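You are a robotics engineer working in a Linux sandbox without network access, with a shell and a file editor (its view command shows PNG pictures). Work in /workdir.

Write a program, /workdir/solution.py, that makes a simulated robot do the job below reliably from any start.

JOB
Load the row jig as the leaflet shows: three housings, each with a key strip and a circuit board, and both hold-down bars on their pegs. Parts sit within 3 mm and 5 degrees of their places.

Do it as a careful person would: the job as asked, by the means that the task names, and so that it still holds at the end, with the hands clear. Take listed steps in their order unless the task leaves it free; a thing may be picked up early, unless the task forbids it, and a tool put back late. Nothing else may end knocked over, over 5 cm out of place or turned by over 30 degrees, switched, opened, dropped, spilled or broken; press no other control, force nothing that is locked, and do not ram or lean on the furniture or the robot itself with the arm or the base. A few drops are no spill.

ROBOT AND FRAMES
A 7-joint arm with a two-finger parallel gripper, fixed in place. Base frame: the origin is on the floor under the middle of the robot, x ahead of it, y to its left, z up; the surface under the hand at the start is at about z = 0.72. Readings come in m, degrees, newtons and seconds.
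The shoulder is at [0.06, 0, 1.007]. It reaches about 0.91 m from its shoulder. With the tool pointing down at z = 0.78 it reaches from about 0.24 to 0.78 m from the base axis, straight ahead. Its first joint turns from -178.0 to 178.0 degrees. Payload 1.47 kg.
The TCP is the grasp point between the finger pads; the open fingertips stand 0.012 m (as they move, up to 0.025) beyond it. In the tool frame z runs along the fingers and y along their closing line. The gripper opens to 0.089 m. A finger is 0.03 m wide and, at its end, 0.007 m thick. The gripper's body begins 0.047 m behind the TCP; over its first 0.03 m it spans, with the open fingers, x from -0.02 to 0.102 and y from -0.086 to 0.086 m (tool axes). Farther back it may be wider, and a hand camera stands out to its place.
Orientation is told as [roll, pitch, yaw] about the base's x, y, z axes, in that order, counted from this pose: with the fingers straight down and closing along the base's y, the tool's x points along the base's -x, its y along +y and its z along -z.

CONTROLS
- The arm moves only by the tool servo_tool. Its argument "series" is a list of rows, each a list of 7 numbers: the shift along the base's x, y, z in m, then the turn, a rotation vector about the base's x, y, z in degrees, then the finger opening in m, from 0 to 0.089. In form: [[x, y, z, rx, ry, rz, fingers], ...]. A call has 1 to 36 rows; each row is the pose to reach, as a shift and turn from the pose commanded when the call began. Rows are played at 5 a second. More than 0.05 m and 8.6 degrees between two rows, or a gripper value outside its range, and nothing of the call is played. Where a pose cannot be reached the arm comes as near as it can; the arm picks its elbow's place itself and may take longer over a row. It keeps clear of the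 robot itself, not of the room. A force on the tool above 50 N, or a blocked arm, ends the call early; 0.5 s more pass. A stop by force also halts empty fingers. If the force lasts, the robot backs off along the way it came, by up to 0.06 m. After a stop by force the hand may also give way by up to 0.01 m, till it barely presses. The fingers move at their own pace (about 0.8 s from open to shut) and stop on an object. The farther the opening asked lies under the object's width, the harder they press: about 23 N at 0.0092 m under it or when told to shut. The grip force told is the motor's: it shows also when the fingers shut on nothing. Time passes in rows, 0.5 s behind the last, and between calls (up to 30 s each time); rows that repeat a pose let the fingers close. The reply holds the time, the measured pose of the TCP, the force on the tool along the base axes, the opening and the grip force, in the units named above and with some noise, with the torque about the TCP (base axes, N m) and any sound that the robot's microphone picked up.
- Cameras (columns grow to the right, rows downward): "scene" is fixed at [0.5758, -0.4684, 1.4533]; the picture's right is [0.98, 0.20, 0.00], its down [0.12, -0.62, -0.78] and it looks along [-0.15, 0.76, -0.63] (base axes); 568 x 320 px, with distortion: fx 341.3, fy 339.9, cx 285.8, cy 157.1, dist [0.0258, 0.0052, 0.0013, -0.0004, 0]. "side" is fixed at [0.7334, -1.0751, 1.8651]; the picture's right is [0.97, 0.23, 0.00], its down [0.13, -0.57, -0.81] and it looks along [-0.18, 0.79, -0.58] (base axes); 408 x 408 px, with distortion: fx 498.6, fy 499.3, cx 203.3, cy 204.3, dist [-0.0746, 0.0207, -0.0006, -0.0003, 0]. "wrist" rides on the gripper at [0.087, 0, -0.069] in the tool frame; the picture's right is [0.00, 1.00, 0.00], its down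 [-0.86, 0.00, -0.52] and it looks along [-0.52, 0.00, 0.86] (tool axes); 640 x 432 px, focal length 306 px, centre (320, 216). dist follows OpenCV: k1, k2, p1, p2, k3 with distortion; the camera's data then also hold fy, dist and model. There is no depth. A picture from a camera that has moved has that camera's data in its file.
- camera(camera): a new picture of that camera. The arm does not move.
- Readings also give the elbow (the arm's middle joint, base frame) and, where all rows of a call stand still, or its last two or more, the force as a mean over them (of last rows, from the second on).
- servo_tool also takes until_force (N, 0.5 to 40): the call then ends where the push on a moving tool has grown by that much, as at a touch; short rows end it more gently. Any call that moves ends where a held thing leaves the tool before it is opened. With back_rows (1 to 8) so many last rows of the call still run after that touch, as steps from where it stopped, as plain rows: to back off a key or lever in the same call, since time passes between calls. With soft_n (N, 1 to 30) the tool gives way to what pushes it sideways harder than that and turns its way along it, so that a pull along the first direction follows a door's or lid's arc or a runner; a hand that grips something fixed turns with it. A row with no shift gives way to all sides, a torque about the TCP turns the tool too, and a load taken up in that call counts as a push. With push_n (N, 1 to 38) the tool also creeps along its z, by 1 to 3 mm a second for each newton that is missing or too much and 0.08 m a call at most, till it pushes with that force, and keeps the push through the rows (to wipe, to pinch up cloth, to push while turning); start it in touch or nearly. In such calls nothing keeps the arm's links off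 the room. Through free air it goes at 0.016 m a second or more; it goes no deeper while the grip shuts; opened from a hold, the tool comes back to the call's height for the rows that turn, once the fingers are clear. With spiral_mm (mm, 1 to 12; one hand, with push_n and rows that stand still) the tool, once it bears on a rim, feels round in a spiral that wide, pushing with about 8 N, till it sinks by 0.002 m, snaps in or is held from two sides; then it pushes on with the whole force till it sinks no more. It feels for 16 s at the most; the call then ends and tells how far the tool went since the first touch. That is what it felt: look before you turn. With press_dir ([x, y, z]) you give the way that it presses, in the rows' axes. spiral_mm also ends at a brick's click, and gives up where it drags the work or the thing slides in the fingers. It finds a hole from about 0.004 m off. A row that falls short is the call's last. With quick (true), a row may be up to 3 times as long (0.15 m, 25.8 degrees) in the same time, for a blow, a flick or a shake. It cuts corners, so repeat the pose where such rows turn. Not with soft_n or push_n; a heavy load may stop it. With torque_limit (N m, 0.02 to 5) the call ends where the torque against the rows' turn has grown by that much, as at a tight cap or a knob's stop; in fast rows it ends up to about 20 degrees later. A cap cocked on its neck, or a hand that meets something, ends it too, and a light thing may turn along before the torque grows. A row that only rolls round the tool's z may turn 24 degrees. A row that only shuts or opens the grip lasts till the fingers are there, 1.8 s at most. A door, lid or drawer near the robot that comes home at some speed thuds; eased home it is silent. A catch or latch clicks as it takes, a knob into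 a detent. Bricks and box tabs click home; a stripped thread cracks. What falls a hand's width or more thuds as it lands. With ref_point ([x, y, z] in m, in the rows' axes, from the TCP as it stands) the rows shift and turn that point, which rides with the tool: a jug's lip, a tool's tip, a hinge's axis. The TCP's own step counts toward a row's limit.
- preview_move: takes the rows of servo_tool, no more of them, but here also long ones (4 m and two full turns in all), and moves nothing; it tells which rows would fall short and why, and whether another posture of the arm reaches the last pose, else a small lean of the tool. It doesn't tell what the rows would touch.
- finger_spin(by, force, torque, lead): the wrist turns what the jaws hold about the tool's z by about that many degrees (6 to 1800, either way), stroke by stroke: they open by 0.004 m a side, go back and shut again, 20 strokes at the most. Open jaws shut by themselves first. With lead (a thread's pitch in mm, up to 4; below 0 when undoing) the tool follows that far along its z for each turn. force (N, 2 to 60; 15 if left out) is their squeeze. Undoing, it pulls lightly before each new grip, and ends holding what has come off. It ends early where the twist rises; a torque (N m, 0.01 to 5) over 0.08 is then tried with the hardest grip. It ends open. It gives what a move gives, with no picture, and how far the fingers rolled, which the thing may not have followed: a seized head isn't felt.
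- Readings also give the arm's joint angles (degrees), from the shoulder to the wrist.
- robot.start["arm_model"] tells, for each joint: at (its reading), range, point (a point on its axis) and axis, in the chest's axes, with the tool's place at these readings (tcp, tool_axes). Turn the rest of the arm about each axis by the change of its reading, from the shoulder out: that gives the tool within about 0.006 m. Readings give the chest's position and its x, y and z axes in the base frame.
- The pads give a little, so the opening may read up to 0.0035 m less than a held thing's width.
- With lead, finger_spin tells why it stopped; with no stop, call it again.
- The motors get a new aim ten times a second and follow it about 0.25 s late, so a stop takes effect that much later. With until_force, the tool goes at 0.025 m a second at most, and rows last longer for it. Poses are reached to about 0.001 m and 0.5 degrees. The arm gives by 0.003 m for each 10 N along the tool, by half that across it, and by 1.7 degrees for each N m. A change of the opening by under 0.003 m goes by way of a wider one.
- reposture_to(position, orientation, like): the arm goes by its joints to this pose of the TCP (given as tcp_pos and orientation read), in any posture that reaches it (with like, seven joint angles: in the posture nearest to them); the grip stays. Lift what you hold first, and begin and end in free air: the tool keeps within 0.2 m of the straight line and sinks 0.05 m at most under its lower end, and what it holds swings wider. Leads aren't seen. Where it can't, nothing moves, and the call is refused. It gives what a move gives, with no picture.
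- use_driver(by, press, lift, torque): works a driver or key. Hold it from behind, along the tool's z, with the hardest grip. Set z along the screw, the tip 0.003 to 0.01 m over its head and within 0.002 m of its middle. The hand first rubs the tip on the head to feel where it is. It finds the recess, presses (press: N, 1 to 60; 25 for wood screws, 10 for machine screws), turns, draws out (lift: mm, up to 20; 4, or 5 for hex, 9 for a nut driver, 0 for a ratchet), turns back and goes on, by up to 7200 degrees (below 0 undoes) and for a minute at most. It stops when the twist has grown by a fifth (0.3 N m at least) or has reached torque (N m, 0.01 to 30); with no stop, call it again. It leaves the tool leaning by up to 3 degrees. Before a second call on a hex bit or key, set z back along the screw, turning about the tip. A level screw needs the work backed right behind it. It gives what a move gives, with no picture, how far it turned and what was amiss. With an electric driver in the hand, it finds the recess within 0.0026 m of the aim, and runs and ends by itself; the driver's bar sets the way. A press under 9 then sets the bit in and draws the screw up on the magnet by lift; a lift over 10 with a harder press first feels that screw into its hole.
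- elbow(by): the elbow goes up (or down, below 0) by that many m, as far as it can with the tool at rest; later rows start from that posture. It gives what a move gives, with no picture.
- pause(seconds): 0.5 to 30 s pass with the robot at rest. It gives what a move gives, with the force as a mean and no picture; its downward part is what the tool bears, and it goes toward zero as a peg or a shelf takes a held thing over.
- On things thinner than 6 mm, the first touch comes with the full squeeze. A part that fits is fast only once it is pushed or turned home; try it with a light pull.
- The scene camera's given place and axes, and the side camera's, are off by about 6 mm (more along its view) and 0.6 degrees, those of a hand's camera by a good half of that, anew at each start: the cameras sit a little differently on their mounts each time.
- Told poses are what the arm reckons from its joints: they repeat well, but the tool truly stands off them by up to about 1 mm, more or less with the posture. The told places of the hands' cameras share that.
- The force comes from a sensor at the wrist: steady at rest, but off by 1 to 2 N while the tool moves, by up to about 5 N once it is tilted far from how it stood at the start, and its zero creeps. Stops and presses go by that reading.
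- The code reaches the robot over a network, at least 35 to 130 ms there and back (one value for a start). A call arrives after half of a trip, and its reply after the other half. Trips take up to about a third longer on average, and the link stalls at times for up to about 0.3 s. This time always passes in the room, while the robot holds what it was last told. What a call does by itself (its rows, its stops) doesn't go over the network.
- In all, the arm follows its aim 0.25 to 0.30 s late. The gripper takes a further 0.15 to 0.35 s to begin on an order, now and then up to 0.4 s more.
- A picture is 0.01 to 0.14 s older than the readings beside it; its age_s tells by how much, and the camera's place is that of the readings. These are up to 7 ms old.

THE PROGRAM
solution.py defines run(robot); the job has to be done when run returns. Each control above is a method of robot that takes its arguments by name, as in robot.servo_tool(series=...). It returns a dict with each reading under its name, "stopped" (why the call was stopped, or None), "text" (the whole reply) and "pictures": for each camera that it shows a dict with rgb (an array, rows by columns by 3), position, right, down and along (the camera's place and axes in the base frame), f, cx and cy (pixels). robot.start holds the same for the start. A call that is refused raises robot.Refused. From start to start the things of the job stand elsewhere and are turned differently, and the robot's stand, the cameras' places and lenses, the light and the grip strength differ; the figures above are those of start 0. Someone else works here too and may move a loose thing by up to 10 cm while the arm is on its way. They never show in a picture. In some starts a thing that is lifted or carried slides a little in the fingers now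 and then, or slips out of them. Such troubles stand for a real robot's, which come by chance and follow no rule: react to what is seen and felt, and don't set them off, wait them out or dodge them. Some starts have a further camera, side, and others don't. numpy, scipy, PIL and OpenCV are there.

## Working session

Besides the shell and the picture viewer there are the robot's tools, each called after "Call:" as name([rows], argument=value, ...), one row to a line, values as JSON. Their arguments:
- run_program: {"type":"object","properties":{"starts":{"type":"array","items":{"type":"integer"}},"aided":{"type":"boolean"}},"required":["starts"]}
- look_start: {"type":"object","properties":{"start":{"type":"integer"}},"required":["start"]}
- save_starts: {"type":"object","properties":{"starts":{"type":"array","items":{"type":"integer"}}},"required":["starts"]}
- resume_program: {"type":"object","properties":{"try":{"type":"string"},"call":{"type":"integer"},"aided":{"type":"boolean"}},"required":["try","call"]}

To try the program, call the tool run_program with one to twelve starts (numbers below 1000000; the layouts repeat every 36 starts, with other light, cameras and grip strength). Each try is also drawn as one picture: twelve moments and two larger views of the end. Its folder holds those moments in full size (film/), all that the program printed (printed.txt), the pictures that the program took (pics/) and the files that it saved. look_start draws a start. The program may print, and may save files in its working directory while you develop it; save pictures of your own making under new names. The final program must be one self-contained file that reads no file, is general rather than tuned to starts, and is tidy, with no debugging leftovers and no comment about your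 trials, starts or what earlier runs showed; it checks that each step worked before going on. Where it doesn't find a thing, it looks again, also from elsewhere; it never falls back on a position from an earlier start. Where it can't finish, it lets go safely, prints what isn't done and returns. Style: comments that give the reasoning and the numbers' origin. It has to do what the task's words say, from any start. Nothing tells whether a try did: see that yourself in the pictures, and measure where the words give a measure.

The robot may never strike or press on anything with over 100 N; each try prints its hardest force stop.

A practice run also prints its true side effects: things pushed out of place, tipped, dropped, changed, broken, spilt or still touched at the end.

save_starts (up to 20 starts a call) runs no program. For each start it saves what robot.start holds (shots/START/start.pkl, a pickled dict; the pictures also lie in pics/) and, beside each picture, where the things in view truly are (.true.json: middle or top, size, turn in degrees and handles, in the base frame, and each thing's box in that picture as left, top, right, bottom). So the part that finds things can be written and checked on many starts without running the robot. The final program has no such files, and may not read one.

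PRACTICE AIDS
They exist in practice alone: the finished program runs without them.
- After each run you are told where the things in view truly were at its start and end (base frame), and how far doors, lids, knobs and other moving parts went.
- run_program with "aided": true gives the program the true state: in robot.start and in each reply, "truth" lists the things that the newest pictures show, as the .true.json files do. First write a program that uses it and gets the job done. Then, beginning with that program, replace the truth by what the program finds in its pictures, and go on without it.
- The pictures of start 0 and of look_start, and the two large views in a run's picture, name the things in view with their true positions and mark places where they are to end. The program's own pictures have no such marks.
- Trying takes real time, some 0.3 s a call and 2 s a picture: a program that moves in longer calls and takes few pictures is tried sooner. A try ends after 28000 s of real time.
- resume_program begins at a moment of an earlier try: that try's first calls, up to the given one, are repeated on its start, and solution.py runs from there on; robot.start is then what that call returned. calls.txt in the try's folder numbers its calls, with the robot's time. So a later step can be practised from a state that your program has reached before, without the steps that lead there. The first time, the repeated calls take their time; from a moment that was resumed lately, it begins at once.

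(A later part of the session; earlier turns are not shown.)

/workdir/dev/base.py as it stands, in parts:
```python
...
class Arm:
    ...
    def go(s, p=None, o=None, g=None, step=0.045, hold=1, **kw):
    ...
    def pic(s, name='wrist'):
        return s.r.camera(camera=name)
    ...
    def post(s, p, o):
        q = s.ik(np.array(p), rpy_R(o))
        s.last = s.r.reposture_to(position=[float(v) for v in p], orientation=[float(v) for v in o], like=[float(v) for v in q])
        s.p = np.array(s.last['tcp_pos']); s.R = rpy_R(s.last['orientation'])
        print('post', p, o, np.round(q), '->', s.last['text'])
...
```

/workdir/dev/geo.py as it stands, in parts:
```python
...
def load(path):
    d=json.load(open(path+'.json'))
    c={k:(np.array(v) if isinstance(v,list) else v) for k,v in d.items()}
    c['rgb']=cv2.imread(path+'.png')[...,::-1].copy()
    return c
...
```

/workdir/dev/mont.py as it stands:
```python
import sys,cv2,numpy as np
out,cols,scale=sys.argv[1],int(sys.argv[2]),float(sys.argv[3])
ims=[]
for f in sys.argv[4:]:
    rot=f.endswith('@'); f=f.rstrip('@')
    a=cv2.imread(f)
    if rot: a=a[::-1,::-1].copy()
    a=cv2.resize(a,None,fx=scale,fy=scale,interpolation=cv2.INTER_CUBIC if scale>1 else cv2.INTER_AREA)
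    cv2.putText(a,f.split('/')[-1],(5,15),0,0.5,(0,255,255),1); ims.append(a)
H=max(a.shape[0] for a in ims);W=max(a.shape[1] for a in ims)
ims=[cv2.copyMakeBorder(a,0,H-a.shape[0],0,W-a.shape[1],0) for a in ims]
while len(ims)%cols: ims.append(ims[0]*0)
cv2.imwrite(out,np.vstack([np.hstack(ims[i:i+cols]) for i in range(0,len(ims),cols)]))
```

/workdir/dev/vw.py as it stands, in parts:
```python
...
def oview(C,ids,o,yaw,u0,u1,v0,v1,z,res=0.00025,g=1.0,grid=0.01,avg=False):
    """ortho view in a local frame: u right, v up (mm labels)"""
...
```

View /workdir/view/a.png

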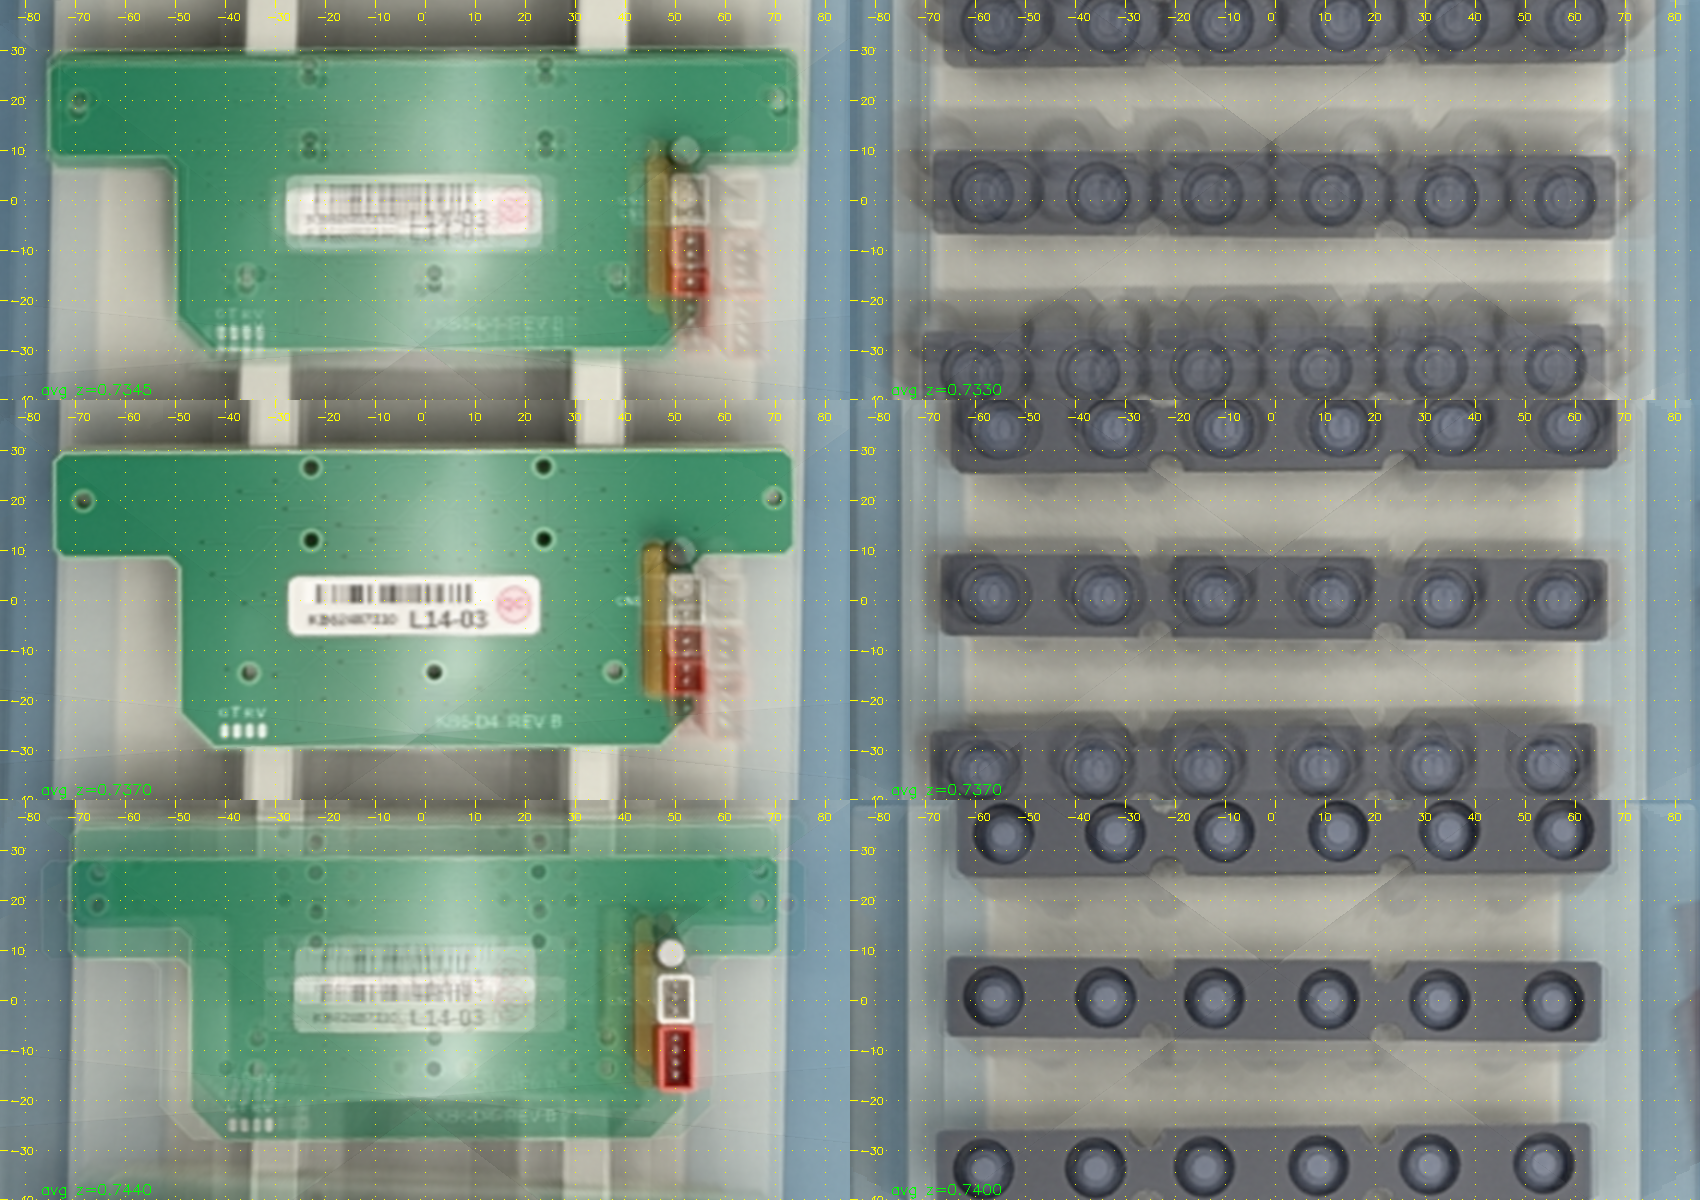

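View /workdir/view/b.png

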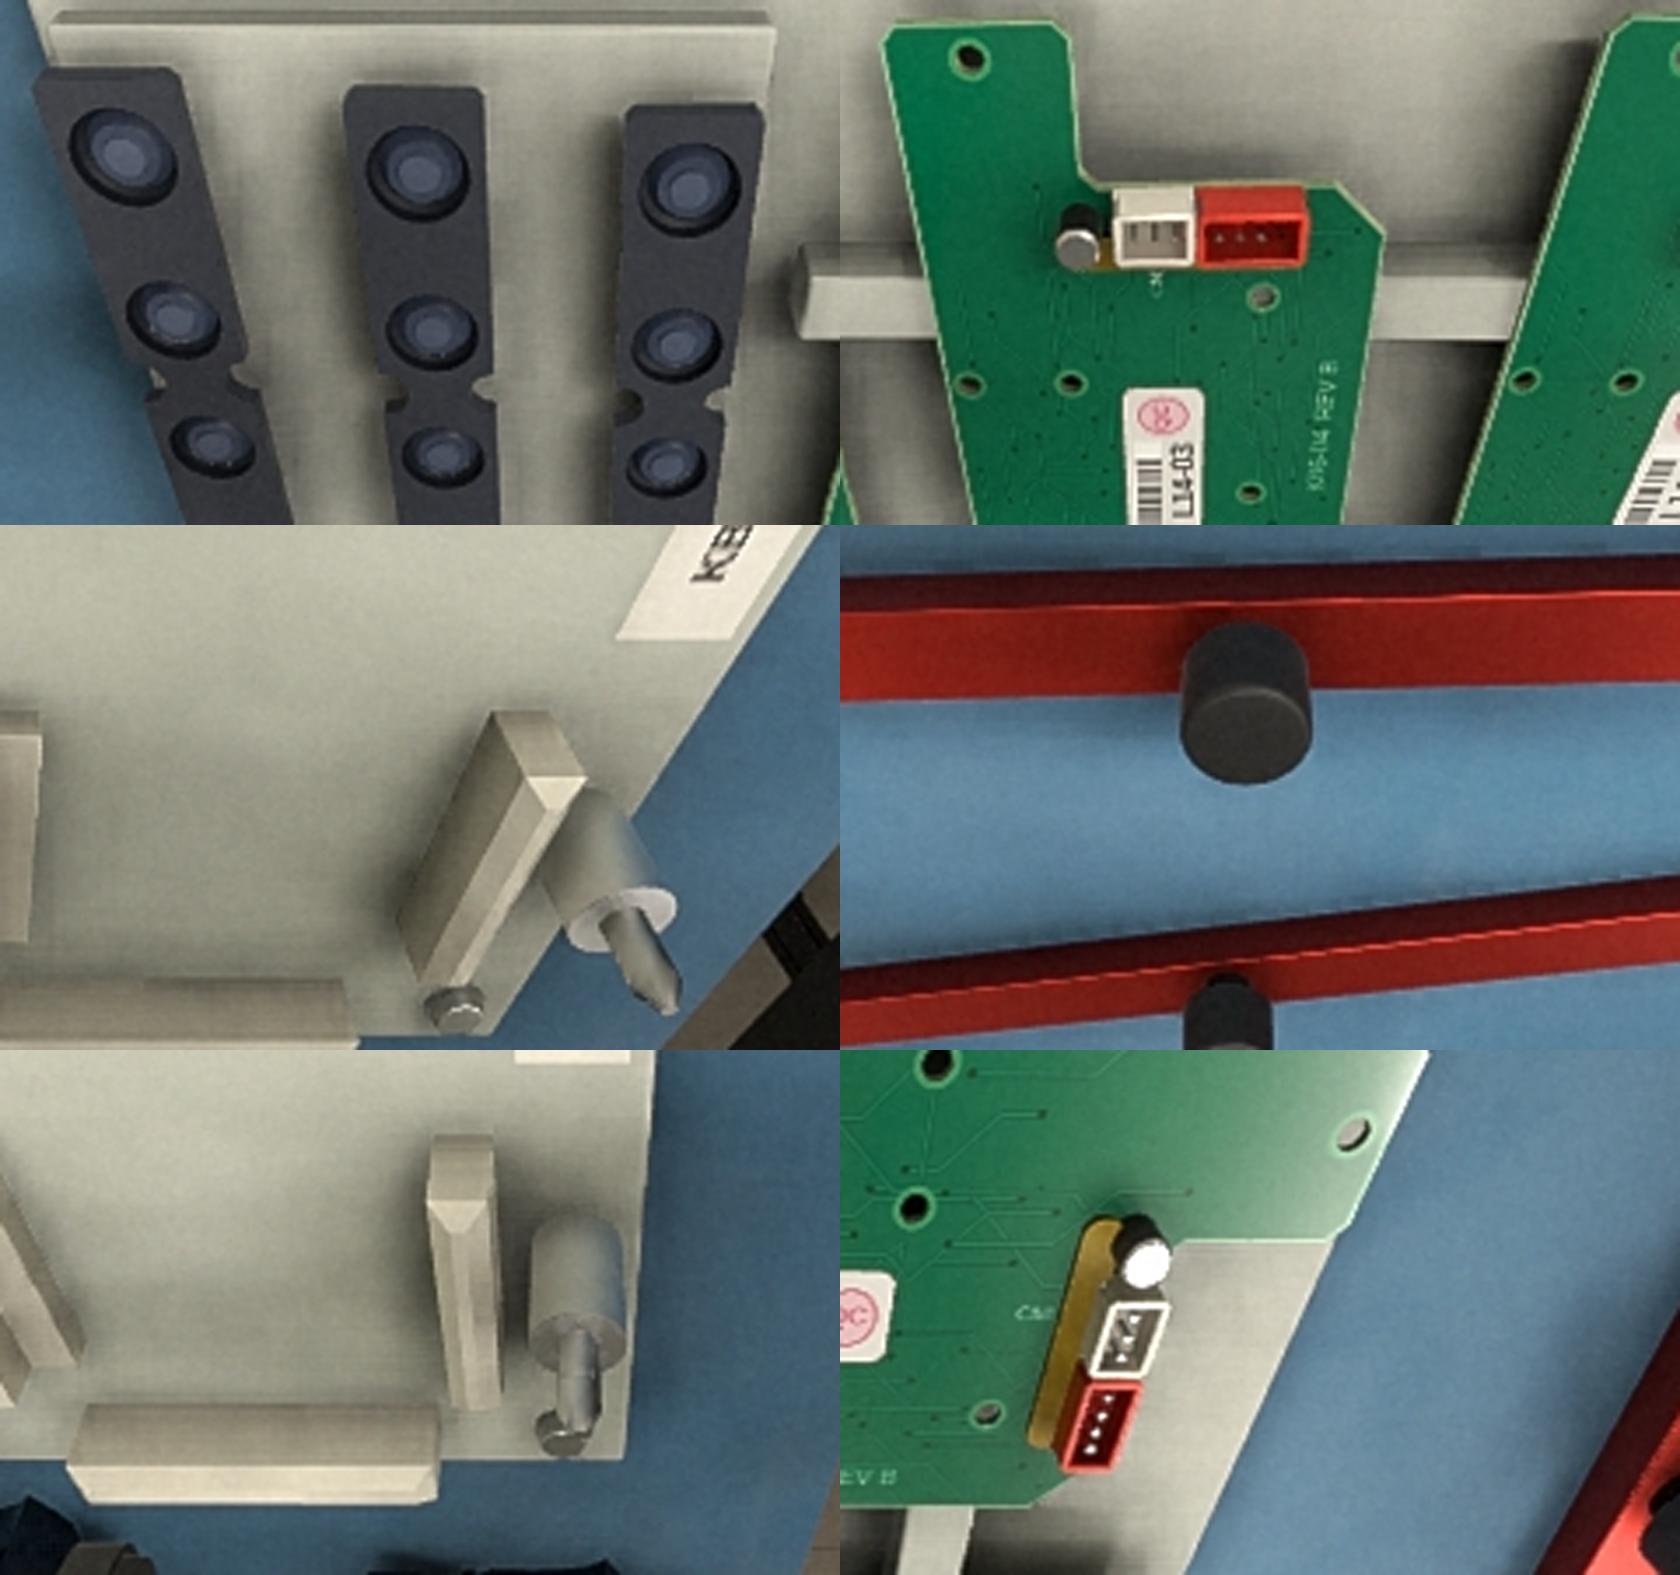

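```bash
cd /workdir/dev; python3 -c "
from vw import *
C=pickle.load(open('../runs/005_start11/ba.pkl','rb'))
ids=[4,7,9,11,14,16]
o=oview(C,ids,(0.42,-0.08),-90,-0.17,0.17,-0.17,0.17,0.728,0.0004,1.3,grid=0.02,avg=True)+oview(C,ids,(0.42,-0.08),-90,-0.17,0.17,-0.17,0.17,0.745,0.0004,1.3,grid=0.02,avg=True)
p=[]
for z in (0.728,0.744,0.758,0.775): p+=oview(C,[52,54,57,59],(0.42,-0.08),-90,-0.165,-0.08,-0.16,-0.02,z,0.0002,1.3,avg=True)
cv2.imwrite('../view/a.png',np.vstack([np.hstack(o)[:,:1700],np.hstack(p)[:,:1700]]))
"
```

```text
(no output)
```

View /workdir/view/a.png

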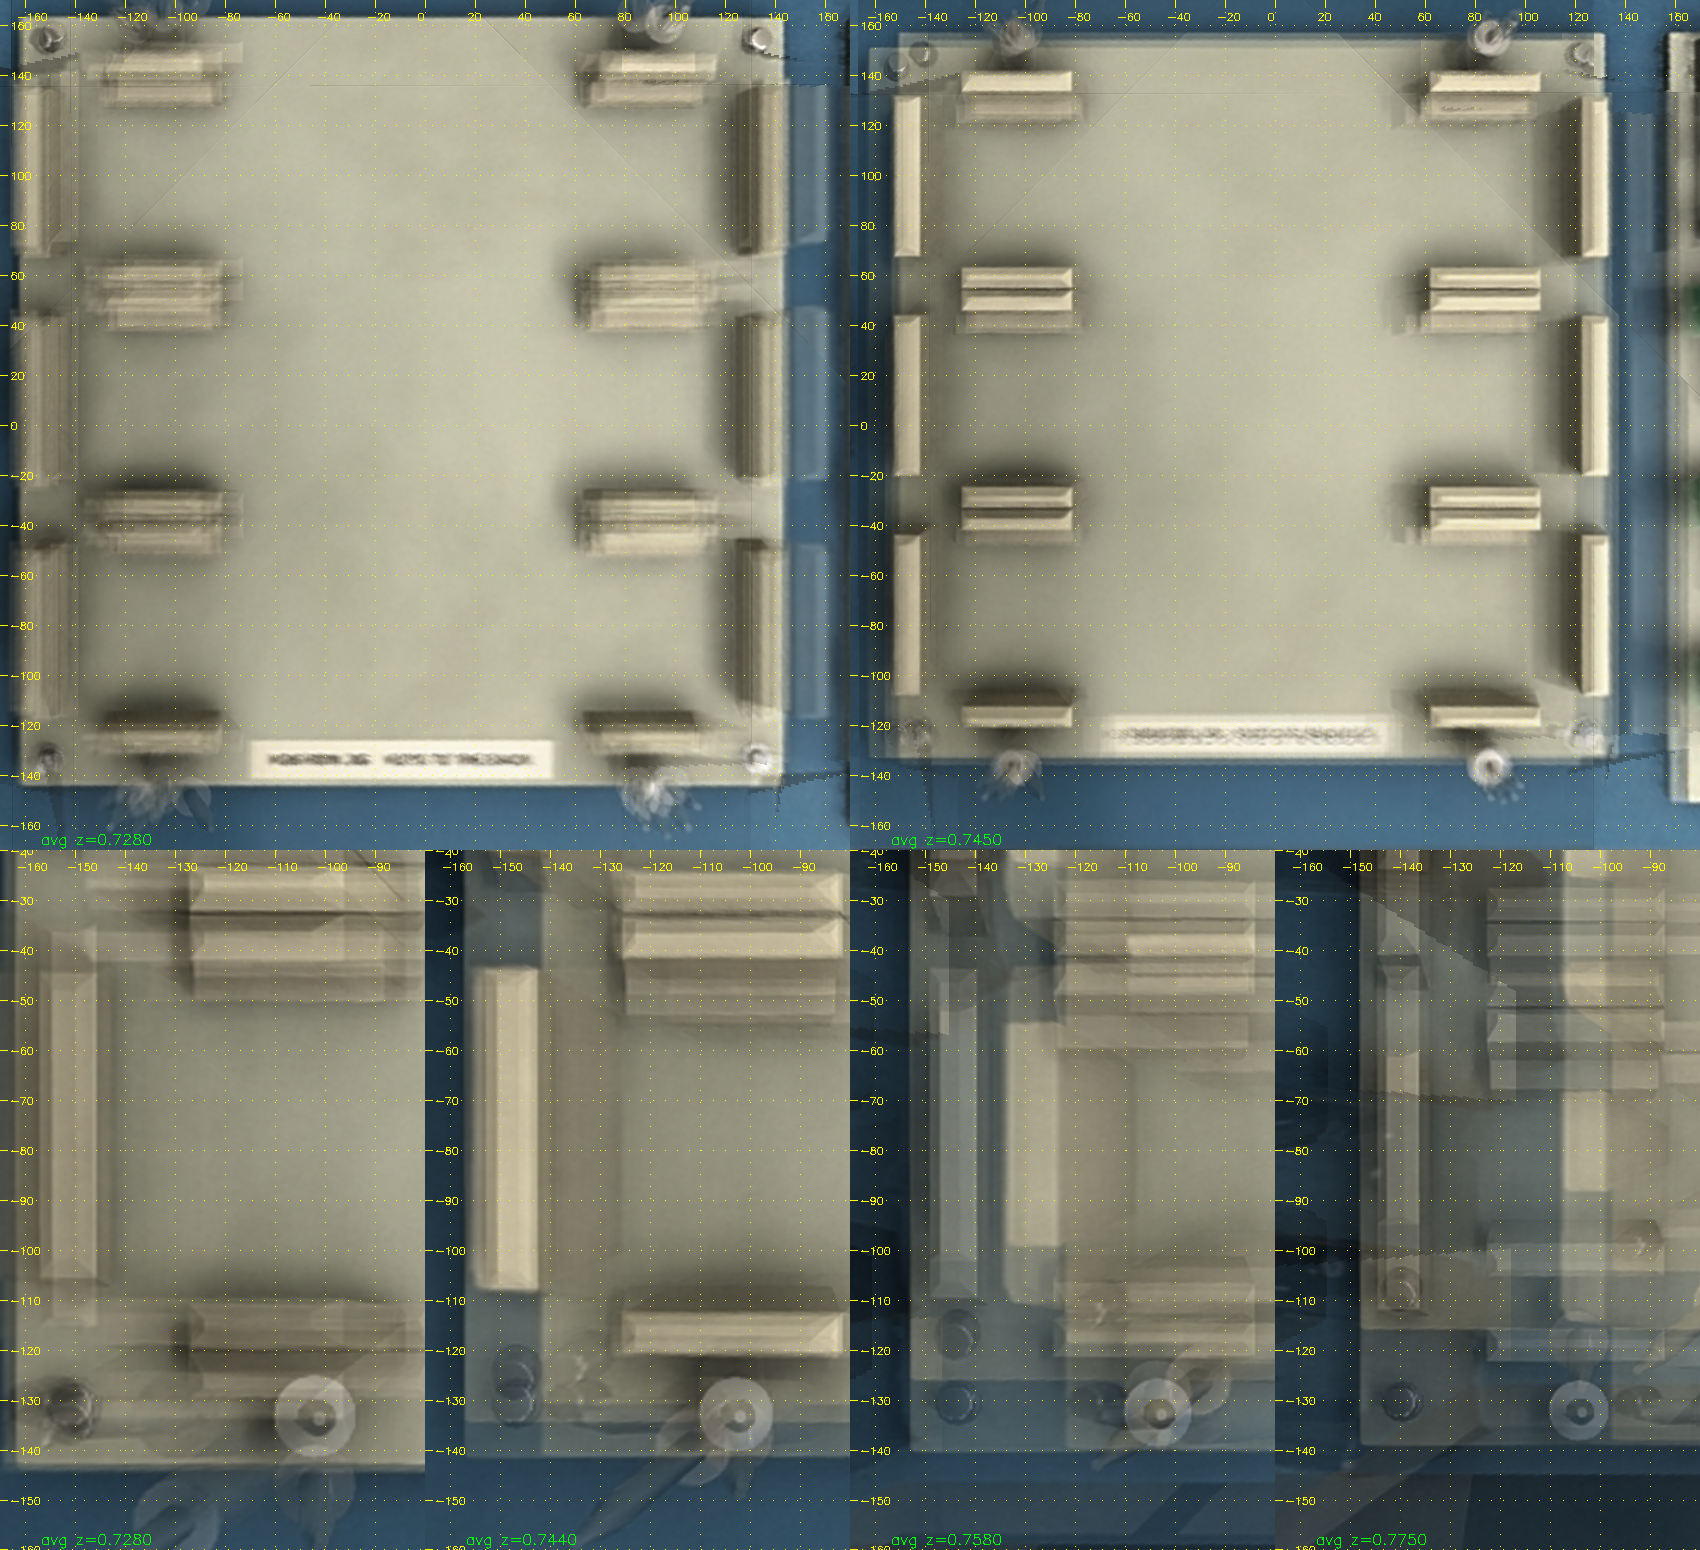

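```bash
cd /workdir; python3 -c "
import json,glob,numpy as np
for n in ['housing','strip','board','bar']:
    R=[]
    for i in range(36):
        th={}
        for f in glob.glob(f'shots/{i}/pics/*.true.json'):
            for t in json.load(open(f))['things']: th[(t['name'],tuple(t['centre']))]=t
        for k,t in th.items():
            if n in k[0]:
                x,y=t['centre'][0]-0.06,t['centre'][1]; az=np.degrees(np.arctan2(y,x)); ax=t['yaw']+(90 if n=='bar' else 0)
                R.append((round(np.hypot(x,y),3),i,int((ax-az+90)%180-90)))
    R.sort(); print(n,[tuple(map(float,r)) for r in R[:2]],[(float(a),b,c) for a,b,c in R if a>0.70])
"
cat > dev/e3.py <<'EOF'
def run(robot):
    a = Arm(robot)
    a.post([0.42, -0.07, 0.86], [0, 0, 90])
    for i in range(4):
        r = a.pic(); c = r['pictures']['wrist']; print(r['tcp_pos'], r['orientation'], r['joint angles'], c['position'], c['right'], c['along'], c['age_s'])
    print(list(r))
    for g in (0.07, 0.059, 0.04, 0.016, 0.0):
        a.go(g=g, hold=4); a.pic()
    a.go(g=0.016)
    a.go([0.42, -0.07, 0.78])
    r = robot.servo_tool(series=[[0, 0, -0.04, 0, 0, 0, 0.016]], until_force=3); print(r['text'])
    print(robot.pause(seconds=0.6)['text'])
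    r = robot.servo_tool(series=[[0, 0, 0, 0, 0, 0, 0.016]]); print(r['tcp_pos'], r['contact_force'])
    for i in range(5):
        r = robot.servo_tool(series=[[0, 0, 0.0004, 0, 0, 0, 0.016]] * 2); print(r['tcp_pos'], r['orientation'], r['contact_force'])
    r = robot.servo_tool(series=[[0, 0, 0.02, 0, 0, 0, 0.016]] * 2); print(r['tcp_pos'], r['orientation'], r['contact_force'])
    for i in range(6):
        r = robot.servo_tool(series=[[0.0003, 0.0003, 0, 0, 0, 0.2, 0.016]]); print(r['tcp_pos'], r['orientation'], r['joint angles'], r['time_s'])
    r = robot.servo_tool(series=[[0, 0, 0, 0, 0, 0, 0.016]] * 15); print(r['tcp_pos'], r['orientation'], r['joint angles'], r['time_s'])
    print(robot.preview_move(series=[[0.4, 0, 0.05, 0, 0, 0, 0.016]]))
    print(robot.preview_move(series=[[0.1, 0, 0.05, 0, 0, 0, 0.016]]))
    r = robot.servo_tool(series=[[0, 0, 0.04, 0, 0, 0, 0.016]])
    r = robot.servo_tool(series=[[0, 0.04 * k, 0.01 * k, 0, 0, 0, 0.016] for k in range(1, 19)]); print(r['text'], r['stopped'])
    r = robot.servo_tool(series=[[0, -0.04 * k, 0, 0, 0, 0, 0.016] for k in range(1, 10)]); print(r['text'], r['stopped'])
    print(robot.elbow(by=0.3)['text'])
EOF
cat dev/base.py dev/e3.py > solution.py
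```

```text
housing [(0.35, 4.0, 39.0), (0.368, 11.0, 37.0)] [(0.704, 32, 67), (0.723, 0, 56), (0.731, 18, 77), (0.732, 26, 62), (0.738, 1, 52), (0.747, 15, -28), (0.759, 34, 59), (0.771, 2, 62), (0.8, 10, -14), (0.827, 9, -30), (0.837, 29, -43)]
strip [(0.488, 14.0, -61.0), (0.519, 14.0, -64.0)] [(0.702, 33, -66), (0.703, 24, -68), (0.704, 1, -69), (0.704, 28, -69), (0.706, 0, -70), (0.716, 26, -66), (0.718, 29, -76), (0.722, 9, -70), (0.725, 2, -69), (0.726, 32, -67), (0.729, 30, -61), (0.735, 24, -68), (0.736, 1, -69), (0.738, 0, -70), (0.748, 26, -67), (0.758, 32, -67)]
board [(0.316, 14.0, -44.0), (0.343, 20.0, -48.0)] []
bar [(0.526, 19.0, 33.0), (0.528, 20.0, 35.0)] [(0.703, 8, 61), (0.707, 1, 14), (0.711, 9, 13), (0.713, 0, 34), (0.713, 30, 39), (0.717, 26, 24), (0.719, 32, 34), (0.741, 29, 42), (0.768, 24, 61)]
```

Call:
run_program(starts=[11])

```text
start 11: the program crashed; ended at 2 s after 2 calls; force stops 0; side effects: none; picture: runs/006_start11/film.png
truly, at the start (base frame, m): control panel housing middle [0.316, 0.264, 0.735], turned -97.0 degrees; rubber key strip middle [0.505, -0.331, 0.735], turned -89.0 degrees; display circuit board middle [0.292, -0.332, 0.738], turned -91.0 degrees; control panel housing middle [0.434, 0.239, 0.735], turned -92.0 degrees; rubber key strip middle [0.538, -0.333, 0.735], turned -90.0 degrees; display circuit board middle [0.37, -0.332, 0.738], turned -89.0 degrees; control panel housing middle [0.535, 0.263, 0.735], turned 93.0 degrees; rubber key strip middle [0.572, -0.335, 0.735], turned -90.0 degrees; display circuit board middle [0.448, -0.332, 0.738], turned -91.0 degrees; hold-down bar middle [0.415, -0.479, 0.735], turned -80.0 degrees; hold-down bar middle [0.413, -0.562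, 0.735], turned 92.0 degrees; foam parts rest middle [0.42, -0.333, 0.727], turned -90.0 degrees
truly, at the end (base frame, m): control panel housing middle [0.316, 0.264, 0.735], turned -97.0 degrees; rubber key strip middle [0.505, -0.331, 0.735], turned -89.0 degrees; display circuit board middle [0.292, -0.332, 0.738], turned -91.0 degrees; control panel housing middle [0.434, 0.239, 0.735], turned -92.0 degrees; rubber key strip middle [0.538, -0.333, 0.735], turned -90.0 degrees; display circuit board middle [0.37, -0.332, 0.738], turned -89.0 degrees; control panel housing middle [0.535, 0.263, 0.735], turned 93.0 degrees; rubber key strip middle [0.572, -0.335, 0.735], turned -90.0 degrees; display circuit board middle [0.448, -0.332, 0.738], turned -91.0 degrees; hold-down bar middle [0.415, -0.479, 0.735], turned -80.0 degrees; hold-down bar middle [0.413, -0.562, 0.735], turned 92.0 degrees; foam parts rest middle [0.42, -0.333, 0.727], turned -90.0 degrees; leaflet middle [0.729, -0.07, 0.853], turned -90.0 degrees
post [0.42, -0.07, 0.86] [0, 0, 90] [-11. -10.  -0. 147.   0.  43.  79.] -> time_s: 2.0
tcp_pos: [0.4195, -0.0694, 0.8602]
orientation: [0.0, 0.3, 90.1]
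contact_force: [0.0, 0.2, 0.0]
wrist_torque: [-0.02, 0.0, 0.0]
opening: 0.0889
finger_force: 0.1
joint angles: [-11.4, -10.2, 0.7, 147.2, -0.2, 42.9, 79.3]
elbow: [0.0599, 0.0009, 1.3049]
chest position: [0.0001, 0.0, 1.0069]
chest axes: [[1.0, 0.0, 0.0], [0.0, 1.0, 0.0], [0.0, 0.0, 1.0]]
Traceback (most recent call last):
  File "solution.py", line 62, in run
    r = a.pic(); c = r['pictures']['wrist']; print(r['tcp_pos'], r['orientation'], r['joint angles'], c['position'], c['right'], c['along'], c['age_s'])
                                                   ~^^^^^^^^^^^
KeyError: 'tcp_pos'
```

```bash
cd /workdir/runs/006_start11; grep -v "^chest\|^elbow\|^finger_force\|^wrist_t" printed.txt | cut -c1-900; cd pics;  python3 /workdir/dev/mont.py /workdir/view/a.png 3 0.8 $(ls *wrist.png | tail -n 6)
```

```text
post [0.42, -0.07, 0.86] [0, 0, 90] [-11. -10.  -0. 147.   0.  43.  79.] -> time_s: 2.0
tcp_pos: [0.4195, -0.0694, 0.8602]
orientation: [0.0, 0.3, 90.1]
contact_force: [0.0, 0.2, 0.0]
opening: 0.0889
joint angles: [-11.4, -10.2, 0.7, 147.2, -0.2, 42.9, 79.3]
Traceback (most recent call last):
  File "solution.py", line 62, in run
    r = a.pic(); c = r['pictures']['wrist']; print(r['tcp_pos'], r['orientation'], r['joint angles'], c['position'], c['right'], c['along'], c['age_s'])
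                                                   ~^^^^^^^^^^^
KeyError: 'tcp_pos'
```

View /workdir/view/a.png

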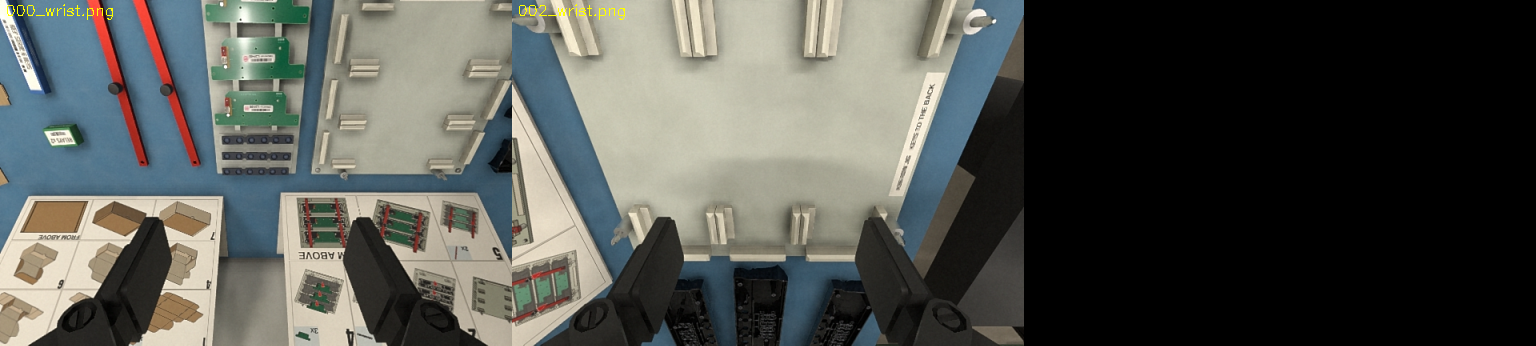

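```bash
cd /workdir; python3 - <<'EOF'
s=open('dev/e3.py').read()
s=s.replace("print(r['tcp_pos'], r['orientation'], r['joint angles'], c['position'], c['right'], c['along'], c['age_s'])","print(c['position'], c['right'], c['along'], c['age_s']); q = robot.pause(seconds=0.5); print(q['tcp_pos'], q['orientation'], q['joint angles'])")
open('dev/e3.py','w').write(s)
EOF
cat dev/base.py dev/e3.py > solution.py
```

```text
(no output)
```

Call:
run_program(starts=[11], aided=true)

```text
start 11: the program ran to its end; ended at 49 s after 43 calls; force stops 0; side effects: none; picture: runs/007_start11/film.png
truly, at the start (base frame, m): control panel housing middle [0.316, 0.264, 0.735], turned -97.0 degrees; rubber key strip middle [0.505, -0.331, 0.735], turned -89.0 degrees; display circuit board middle [0.292, -0.332, 0.738], turned -91.0 degrees; control panel housing middle [0.434, 0.239, 0.735], turned -92.0 degrees; rubber key strip middle [0.538, -0.333, 0.735], turned -90.0 degrees; display circuit board middle [0.37, -0.332, 0.738], turned -89.0 degrees; control panel housing middle [0.535, 0.263, 0.735], turned 93.0 degrees; rubber key strip middle [0.572, -0.335, 0.735], turned -90.0 degrees; display circuit board middle [0.448, -0.332, 0.738], turned -91.0 degrees; hold-down bar middle [0.415, -0.479, 0.735], turned -80.0 degrees; hold-down bar middle [0.413, -0.562, 0.735], turned 92.0 degrees; foam parts rest middle [0.42, -0.333, 0.727], turned -90.0 degrees
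truly, at the end (base frame, m): control panel housing middle [0.316, 0.264, 0.735], turned -97.0 degrees; rubber key strip middle [0.505, -0.331, 0.735], turned -89.0 degrees; display circuit board middle [0.292, -0.332, 0.738], turned -91.0 degrees; control panel housing middle [0.434, 0.239, 0.735], turned -92.0 degrees; rubber key strip middle [0.538, -0.333, 0.735], turned -90.0 degrees; display circuit board middle [0.37, -0.332, 0.738], turned -89.0 degrees; control panel housing middle [0.535, 0.263, 0.735], turned 93.0 degrees; rubber key strip middle [0.572, -0.335, 0.735], turned -90.0 degrees; display circuit board middle [0.448, -0.332, 0.738], turned -91.0 degrees; hold-down bar middle [0.415, -0.479, 0.735], turned -80.0 degrees; hold-down bar middle [0.413, -0.562, 0.735], turned 92.0 degrees
.0, 'tilt': 0, 'foot_top_z': [0.733, 0.744]}, {'name': 'control panel housing', 'centre': [0.535, 0.263, 0.735], 'size': [0.264, 0.07, 0.03], 'yaw': 93.0, 'tilt': 0, 'foot_top_z': [0.72, 0.75]}, {'name': 'rubber key strip', 'centre': [0.572, -0.335, 0.735], 'size': [0.131, 0.016, 0.009], 'yaw': -90.0, 'tilt': 0, 'foot_top_z': [0.731, 0.74]}, {'name': 'display circuit board', 'centre': [0.448, -0.332, 0.738], 'size': [0.148, 0.059, 0.011], 'yaw': -91.0, 'tilt': 0, 'foot_top_z': [0.733, 0.744]}, {'name': 'hold-down bar', 'centre': [0.415, -0.479, 0.735], 'size': [0.018, 0.304, 0.03], 'yaw': -80.0, 'tilt': 0, 'foot_top_z': [0.72, 0.75]}, {'name': 'hold-down bar', 'centre': [0.413, -0.562, 0.735], 'size': [0.018, 0.304, 0.03], 'yaw': 92.0, 'tilt': 0, 'foot_top_z': [0.72, 0.75]}, {'name': 'foam parts rest', 'centre': [0.42, -0.333, 0.727], 'size': [0.16, 0.33, 0.015], 'yaw': -90.0, 'tilt': 0, 'foot_top_z': [0.72, 0.735]}, {'name': 'leaflet', 'centre': [0.729, -0.07, 0.853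], 'size': [0.42, 0.193, 0.265], 'yaw': -90.0, 'tilt': 0, 'foot_top_z': [0.72, 0.985]}], 'pictures': {}}
time_s: 45.3
tcp_pos: [0.4211, 0.5836, 0.9794]
orientation: [-0.1, 0.0, 91.1]
contact_force: [-0.1, 0.2, -0.1]
wrist_torque: [-0.03, 0.0, -0.01]
opening: 0.016
finger_force: 0.0
joint angles: [53.9, 61.7, 23.4, 21.3, -20.8, 98.6, 151.1]
elbow: [0.209, 0.2389, 1.1041]
out of reach, approached as far as the arm can: row 17 (row 17: the arm is stretched; short by 0.029 m and 0.0 degrees)
joints allow a turn about the tool's z of: [20.0, -330.0]
chest position: [0.0001, 0.0, 1.0069]
chest axes: [[1.0, 0.0001, 0.0], [-0.0001, 1.0, 0.0], [0.0, 0.0, 1.0]] None
time_s: 48.0
tcp_pos: [0.4209, 0.223, 0.98]
orientation: [-0.1, -0.1, 91.1]
contact_force: [0.1, 0.4, 0.0]
wrist_torque: [-0.06, 0.02, 0.0]
opening: 0.016
finger_force: 0.0
joint angles: [12.2, -9.6, 18.4, 124.7, 3.4, 64.3, 117.8]
elbow: [0.0571, 0.0162, 1.304]
joints allow a turn about the tool's z of: [60.0, -290.0]
chest position: [0.0001, 0.0, 1.0069]
chest axes: [[1.0, -0.0001, 0.0], [0.0001, 1.0, 0.0], [0.0, 0.0, 1.0]] None
time_s: 48.9
tcp_pos: [0.421, 0.2234, 0.98]
orientation: [0.0, 0.1, 91.1]
contact_force: [-0.1, 0.4, 0.0]
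wrist_torque: [-0.06, -0.01, -0.02]
opening: 0.016
finger_force: 0.1
joint angles: [12.3, -9.5, 18.5, 124.5, 3.2, 64.5, 118.0]
elbow: [0.0571, 0.0162, 1.304]
out of reach, approached as far as the arm can: row 1
chest position: [0.0001, 0.0, 1.0069]
chest axes: [[1.0, 0.0, 0.0], [0.0, 1.0, 0.0], [0.0, 0.0, 1.0]]
```

```bash
cd /workdir/runs/007_start11; grep -v "^chest\|^finger_force\|^wrist_t" printed.txt | cut -c1-700 | head -90; cd pics;  python3 /workdir/dev/mont.py /workdir/view/a.png 3 0.8 $(ls *wrist.png | tail -n 6)
```

```text
post [0.42, -0.07, 0.86] [0, 0, 90] [-11. -10.  -0. 147.   0.  43.  79.] -> time_s: 2.0
tcp_pos: [0.4195, -0.07, 0.8598]
orientation: [-0.2, 0.2, 90.3]
contact_force: [0.2, 0.0, 0.0]
opening: 0.0889
joint angles: [-11.9, -10.2, 0.9, 147.4, 0.1, 42.6, 78.7]
elbow: [0.0599, 0.0009, 1.3049]
[ 0.42   -0.1564  0.9293] [-1.     -0.0054 -0.0027] [-5.000e-04  5.145e-01 -8.574e-01] 0.109
[0.4197, -0.0703, 0.8598] [-0.2, 0.1, 90.1] [-11.9, -10.2, 0.9, 147.3, 0.2, 42.6, 78.7]
[ 0.42   -0.1568  0.9293] [-1.     -0.0031 -0.0025] [ 5.000e-04  5.152e-01 -8.570e-01] 0.127
[0.4197, -0.0703, 0.8598] [-0.2, 0.1, 90.1] [-11.9, -10.2, 0.9, 147.3, 0.2, 42.6, 78.7]
[ 0.42   -0.1568  0.9293] [-1.     -0.0032 -0.0025] [ 4.000e-04  5.152e-01 -8.570e-01] 0.121
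[0.4197, -0.0703, 0.8598] [-0.2, 0.1, 90.1] [-11.9, -10.2, 0.9, 147.3, 0.2, 42.6, 78.7]
[ 0.42   -0.1568  0.9293] [-1.     -0.0032 -0.0025] [ 4.000e-04  5.152e-01 -8.570e-01] 0.116
[0.4197, -0.0703, 0.8599] [-0.2, 0.1, 90.1] [-11.9, -10.2, 0.9, 147.3, 0.2, 42.6, 78.7]
['stopped', 'text', 'taken', 'truth', 'pictures']
go [ 0.4195 -0.07    0.8598] None 0.07 -> [0.4197, -0.0703, 0.8599] [-0.2, 0.1, 90.1] 0.0698 [-0.3, 0.0, 0.1] [-11.9, -10.2, 0.9, 147.3, 0.2, 42.6, 78.7] None []
go [ 0.4195 -0.07    0.8598] None 0.059 -> [0.4197, -0.0703, 0.8599] [-0.2, 0.1, 90.1] 0.0589 [-0.3, 0.0, 0.0] [-11.9, -10.2, 0.9, 147.3, 0.2, 42.6, 78.7] None []
go [ 0.4195 -0.07    0.8598] None 0.04 -> [0.4197, -0.0703, 0.8598] [-0.2, 0.1, 90.1] 0.0402 [-0.3, 0.0, 0.1] [-11.9, -10.2, 0.9, 147.3, 0.2, 42.6, 78.7] None []
go [ 0.4195 -0.07    0.8598] None 0.016 -> [0.4197, -0.0703, 0.8598] [-0.2, 0.1, 90.1] 0.016 [-0.3, 0.1, -0.1] [-11.9, -10.2, 0.9, 147.3, 0.2, 42.6, 78.7] None []
go [ 0.4195 -0.07    0.8598] None 0.0 -> [0.4197, -0.0703, 0.8599] [-0.2, 0.1, 90.1] 0.0 [-0.3, 0.0, 0.0] [-11.9, -10.2, 0.9, 147.3, 0.2, 42.6, 78.7] None []
go [ 0.4195 -0.07    0.8598] None 0.016 -> [0.4197, -0.0703, 0.8598] [-0.2, 0.1, 90.1] 0.016 [-0.4, 0.0, 0.1] [-11.9, -10.2, 0.9, 147.3, 0.2, 42.6, 78.7] None []
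go [ 0.42 -0.07  0.78] None 0.016 -> [0.4203, -0.0702, 0.78] [-0.1, 0.1, 90.1] 0.016 [-0.2, 0.2, -0.2] [-11.9, 2.8, 0.9, 150.4, -0.2, 26.7, 79.0] None []
time_s: 22.9
tcp_pos: [0.4204, -0.0701, 0.7552]
orientation: [0.0, 0.0, 90.1]
contact_force: [-0.4, 0.2, 0.7]
opening: 0.016
joint angles: [-11.8, 7.7, 0.7, 150.3, -0.3, 22.0, 79.1]
elbow: [0.1491, -0.0178, 1.29]
joints allow a turn about the tool's z of: [100.0, -300.0]
stopped in row 1: the force on the tool changed by as much as was asked; the commanded pose now lies on the row's line, as far along as the tool got
time_s: 24.1
tcp_pos: [0.4203, -0.07, 0.7552]
orientation: [0.0, 0.0, 90.1]
contact_force: [-0.4, 0.1, 0.3]
mean force: [-0.28, 0.06, 0.38]
opening: 0.016
joint angles: [-11.8, 7.6, 0.7, 150.4, -0.3, 22.0, 79.1]
elbow: [0.1491, -0.0178, 1.29]
[0.4203, -0.07, 0.7552] [-0.4, 0.1, 0.2]
[0.4203, -0.07, 0.7552] [0.0, 0.0, 90.1] [-0.5, 0.1, 0.3]
[0.4203, -0.07, 0.7561] [0.0, 0.0, 90.1] [-0.3, 0.1, 0.0]
[0.4204, -0.07, 0.7561] [0.0, 0.0, 90.1] [-0.3, 0.0, 0.0]
[0.4204, -0.07, 0.7561] [0.0, 0.0, 90.1] [-0.4, 0.2, -0.1]
[0.4206, -0.0699, 0.7572] [0.0, 0.0, 90.1] [-0.3, 0.2, -0.2]
[0.4199, -0.0698, 0.777] [0.0, 0.0, 90.1] [-0.2, 0.4, -0.3]
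[0.4206, -0.0693, 0.7769] [0.0, 0.0, 90.1] [-11.6, 3.4, 0.8, 150.3, -0.2, 26.3, 79.2] 32.0
[0.4205, -0.0693, 0.7769] [0.0, 0.0, 90.1] [-11.6, 3.4, 0.8, 150.3, -0.2, 26.3, 79.2] 32.9
[0.4217, -0.0686, 0.7768] [0.0, 0.0, 90.6] [-11.6, 3.5, 0.8, 150.1, -0.2, 26.3, 78.8] 33.7
[0.4216, -0.0686, 0.7768] [0.0, 0.0, 90.6] [-11.6, 3.5, 0.8, 150.1, -0.2, 26.3, 78.8] 34.6
[0.4216, -0.0686, 0.7768] [0.0, 0.0, 91.1] [-11.6, 3.5, 0.9, 150.1, -0.2, 26.3, 78.3] 35.4
[0.4222, -0.0679, 0.777] [0.0, 0.0, 91.1] [-11.5, 3.6, 0.9, 150.0, -0.2, 26.4, 78.4] 36.3
[0.4221, -0.068, 0.7769] [0.0, 0.0, 91.1] [-11.5, 3.6, 0.9, 150.0, -0.2, 26.4, 78.4] 39.9
{'stopped': None, 'text': 'would fall short: row 1 (row 1: the arm is stretched; short by 0.044 m and 0.0 degrees; no clear posture reaches the last pose from here; it does with the tool turned by [1.0, -30.0, 0.0] degrees about the base axes)', 'would fall short': 'row 1 (row 1: the arm is stretched; short by 0.044 m and 0.0 degrees; no clear posture reaches the last pose from here; it does with the tool turned by [1.0, -30.0, 0.0] degrees about the base axes)', 'truth': [{'name': 'control panel housing', 'centre': [0.316, 0.264, 0.735], 'size': [0.264, 0.07, 0.03], 'yaw': -97.0, 'tilt': 0, 'foot_top_z': [0.72, 0.75]}, {'name': 'rubber key strip', 'centre': [0.505, -0.331, 0.735], 'size': [
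{'stopped': None, 'text': 'every row is in reach', 'every row is in reach': '', 'truth': [{'name': 'control panel housing', 'centre': [0.316, 0.264, 0.735], 'size': [0.264, 0.07, 0.03], 'yaw': -97.0, 'tilt': 0, 'foot_top_z': [0.72, 0.75]}, {'name': 'rubber key strip', 'centre': [0.505, -0.331, 0.735], 'size': [0.131, 0.016, 0.009], 'yaw': -89.0, 'tilt': 0, 'foot_top_z': [0.731, 0.74]}, {'name': 'display circuit board', 'centre': [0.292, -0.332, 0.738], 'size': [0.148, 0.059, 0.011], 'yaw': -91.0, 'tilt': 0, 'foot_top_z': [0.733, 0.744]}, {'name': 'control panel housing', 'centre': [0.434, 0.239, 0.735], 'size': [0.264, 0.07, 0.03], 'yaw': -92.0, 'tilt': 0, 'foot_top_z': [0.72, 0.75]}, {'name
time_s: 45.3
tcp_pos: [0.4211, 0.5836, 0.9794]
orientation: [-0.1, 0.0, 91.1]
contact_force: [-0.1, 0.2, -0.1]
opening: 0.016
joint angles: [53.9, 61.7, 23.4, 21.3, -20.8, 98.6, 151.1]
elbow: [0.209, 0.2389, 1.1041]
out of reach, approached as far as the arm can: row 17 (row 17: the arm is stretched; short by 0.029 m and 0.0 degrees)
joints allow a turn about the tool's z of: [20.0, -330.0]
time_s: 48.0
tcp_pos: [0.4209, 0.223, 0.98]
orientation: [-0.1, -0.1, 91.1]
contact_force: [0.1, 0.4, 0.0]
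opening: 0.016
joint angles: [12.2, -9.6, 18.4, 124.7, 3.4, 64.3, 117.8]
elbow: [0.0571, 0.0162, 1.304]
joints allow a turn about the tool's z of: [60.0, -290.0]
time_s: 48.9
tcp_pos: [0.421, 0.2234, 0.98]
orientation: [0.0, 0.1, 91.1]
contact_force: [-0.1, 0.4, 0.0]
opening: 0.016
joint angles: [12.3, -9.5, 18.5, 124.5, 3.2, 64.5, 118.0]
elbow: [0.0571, 0.0162, 1.304]
out of reach, approached as far as the arm can: row 1
```

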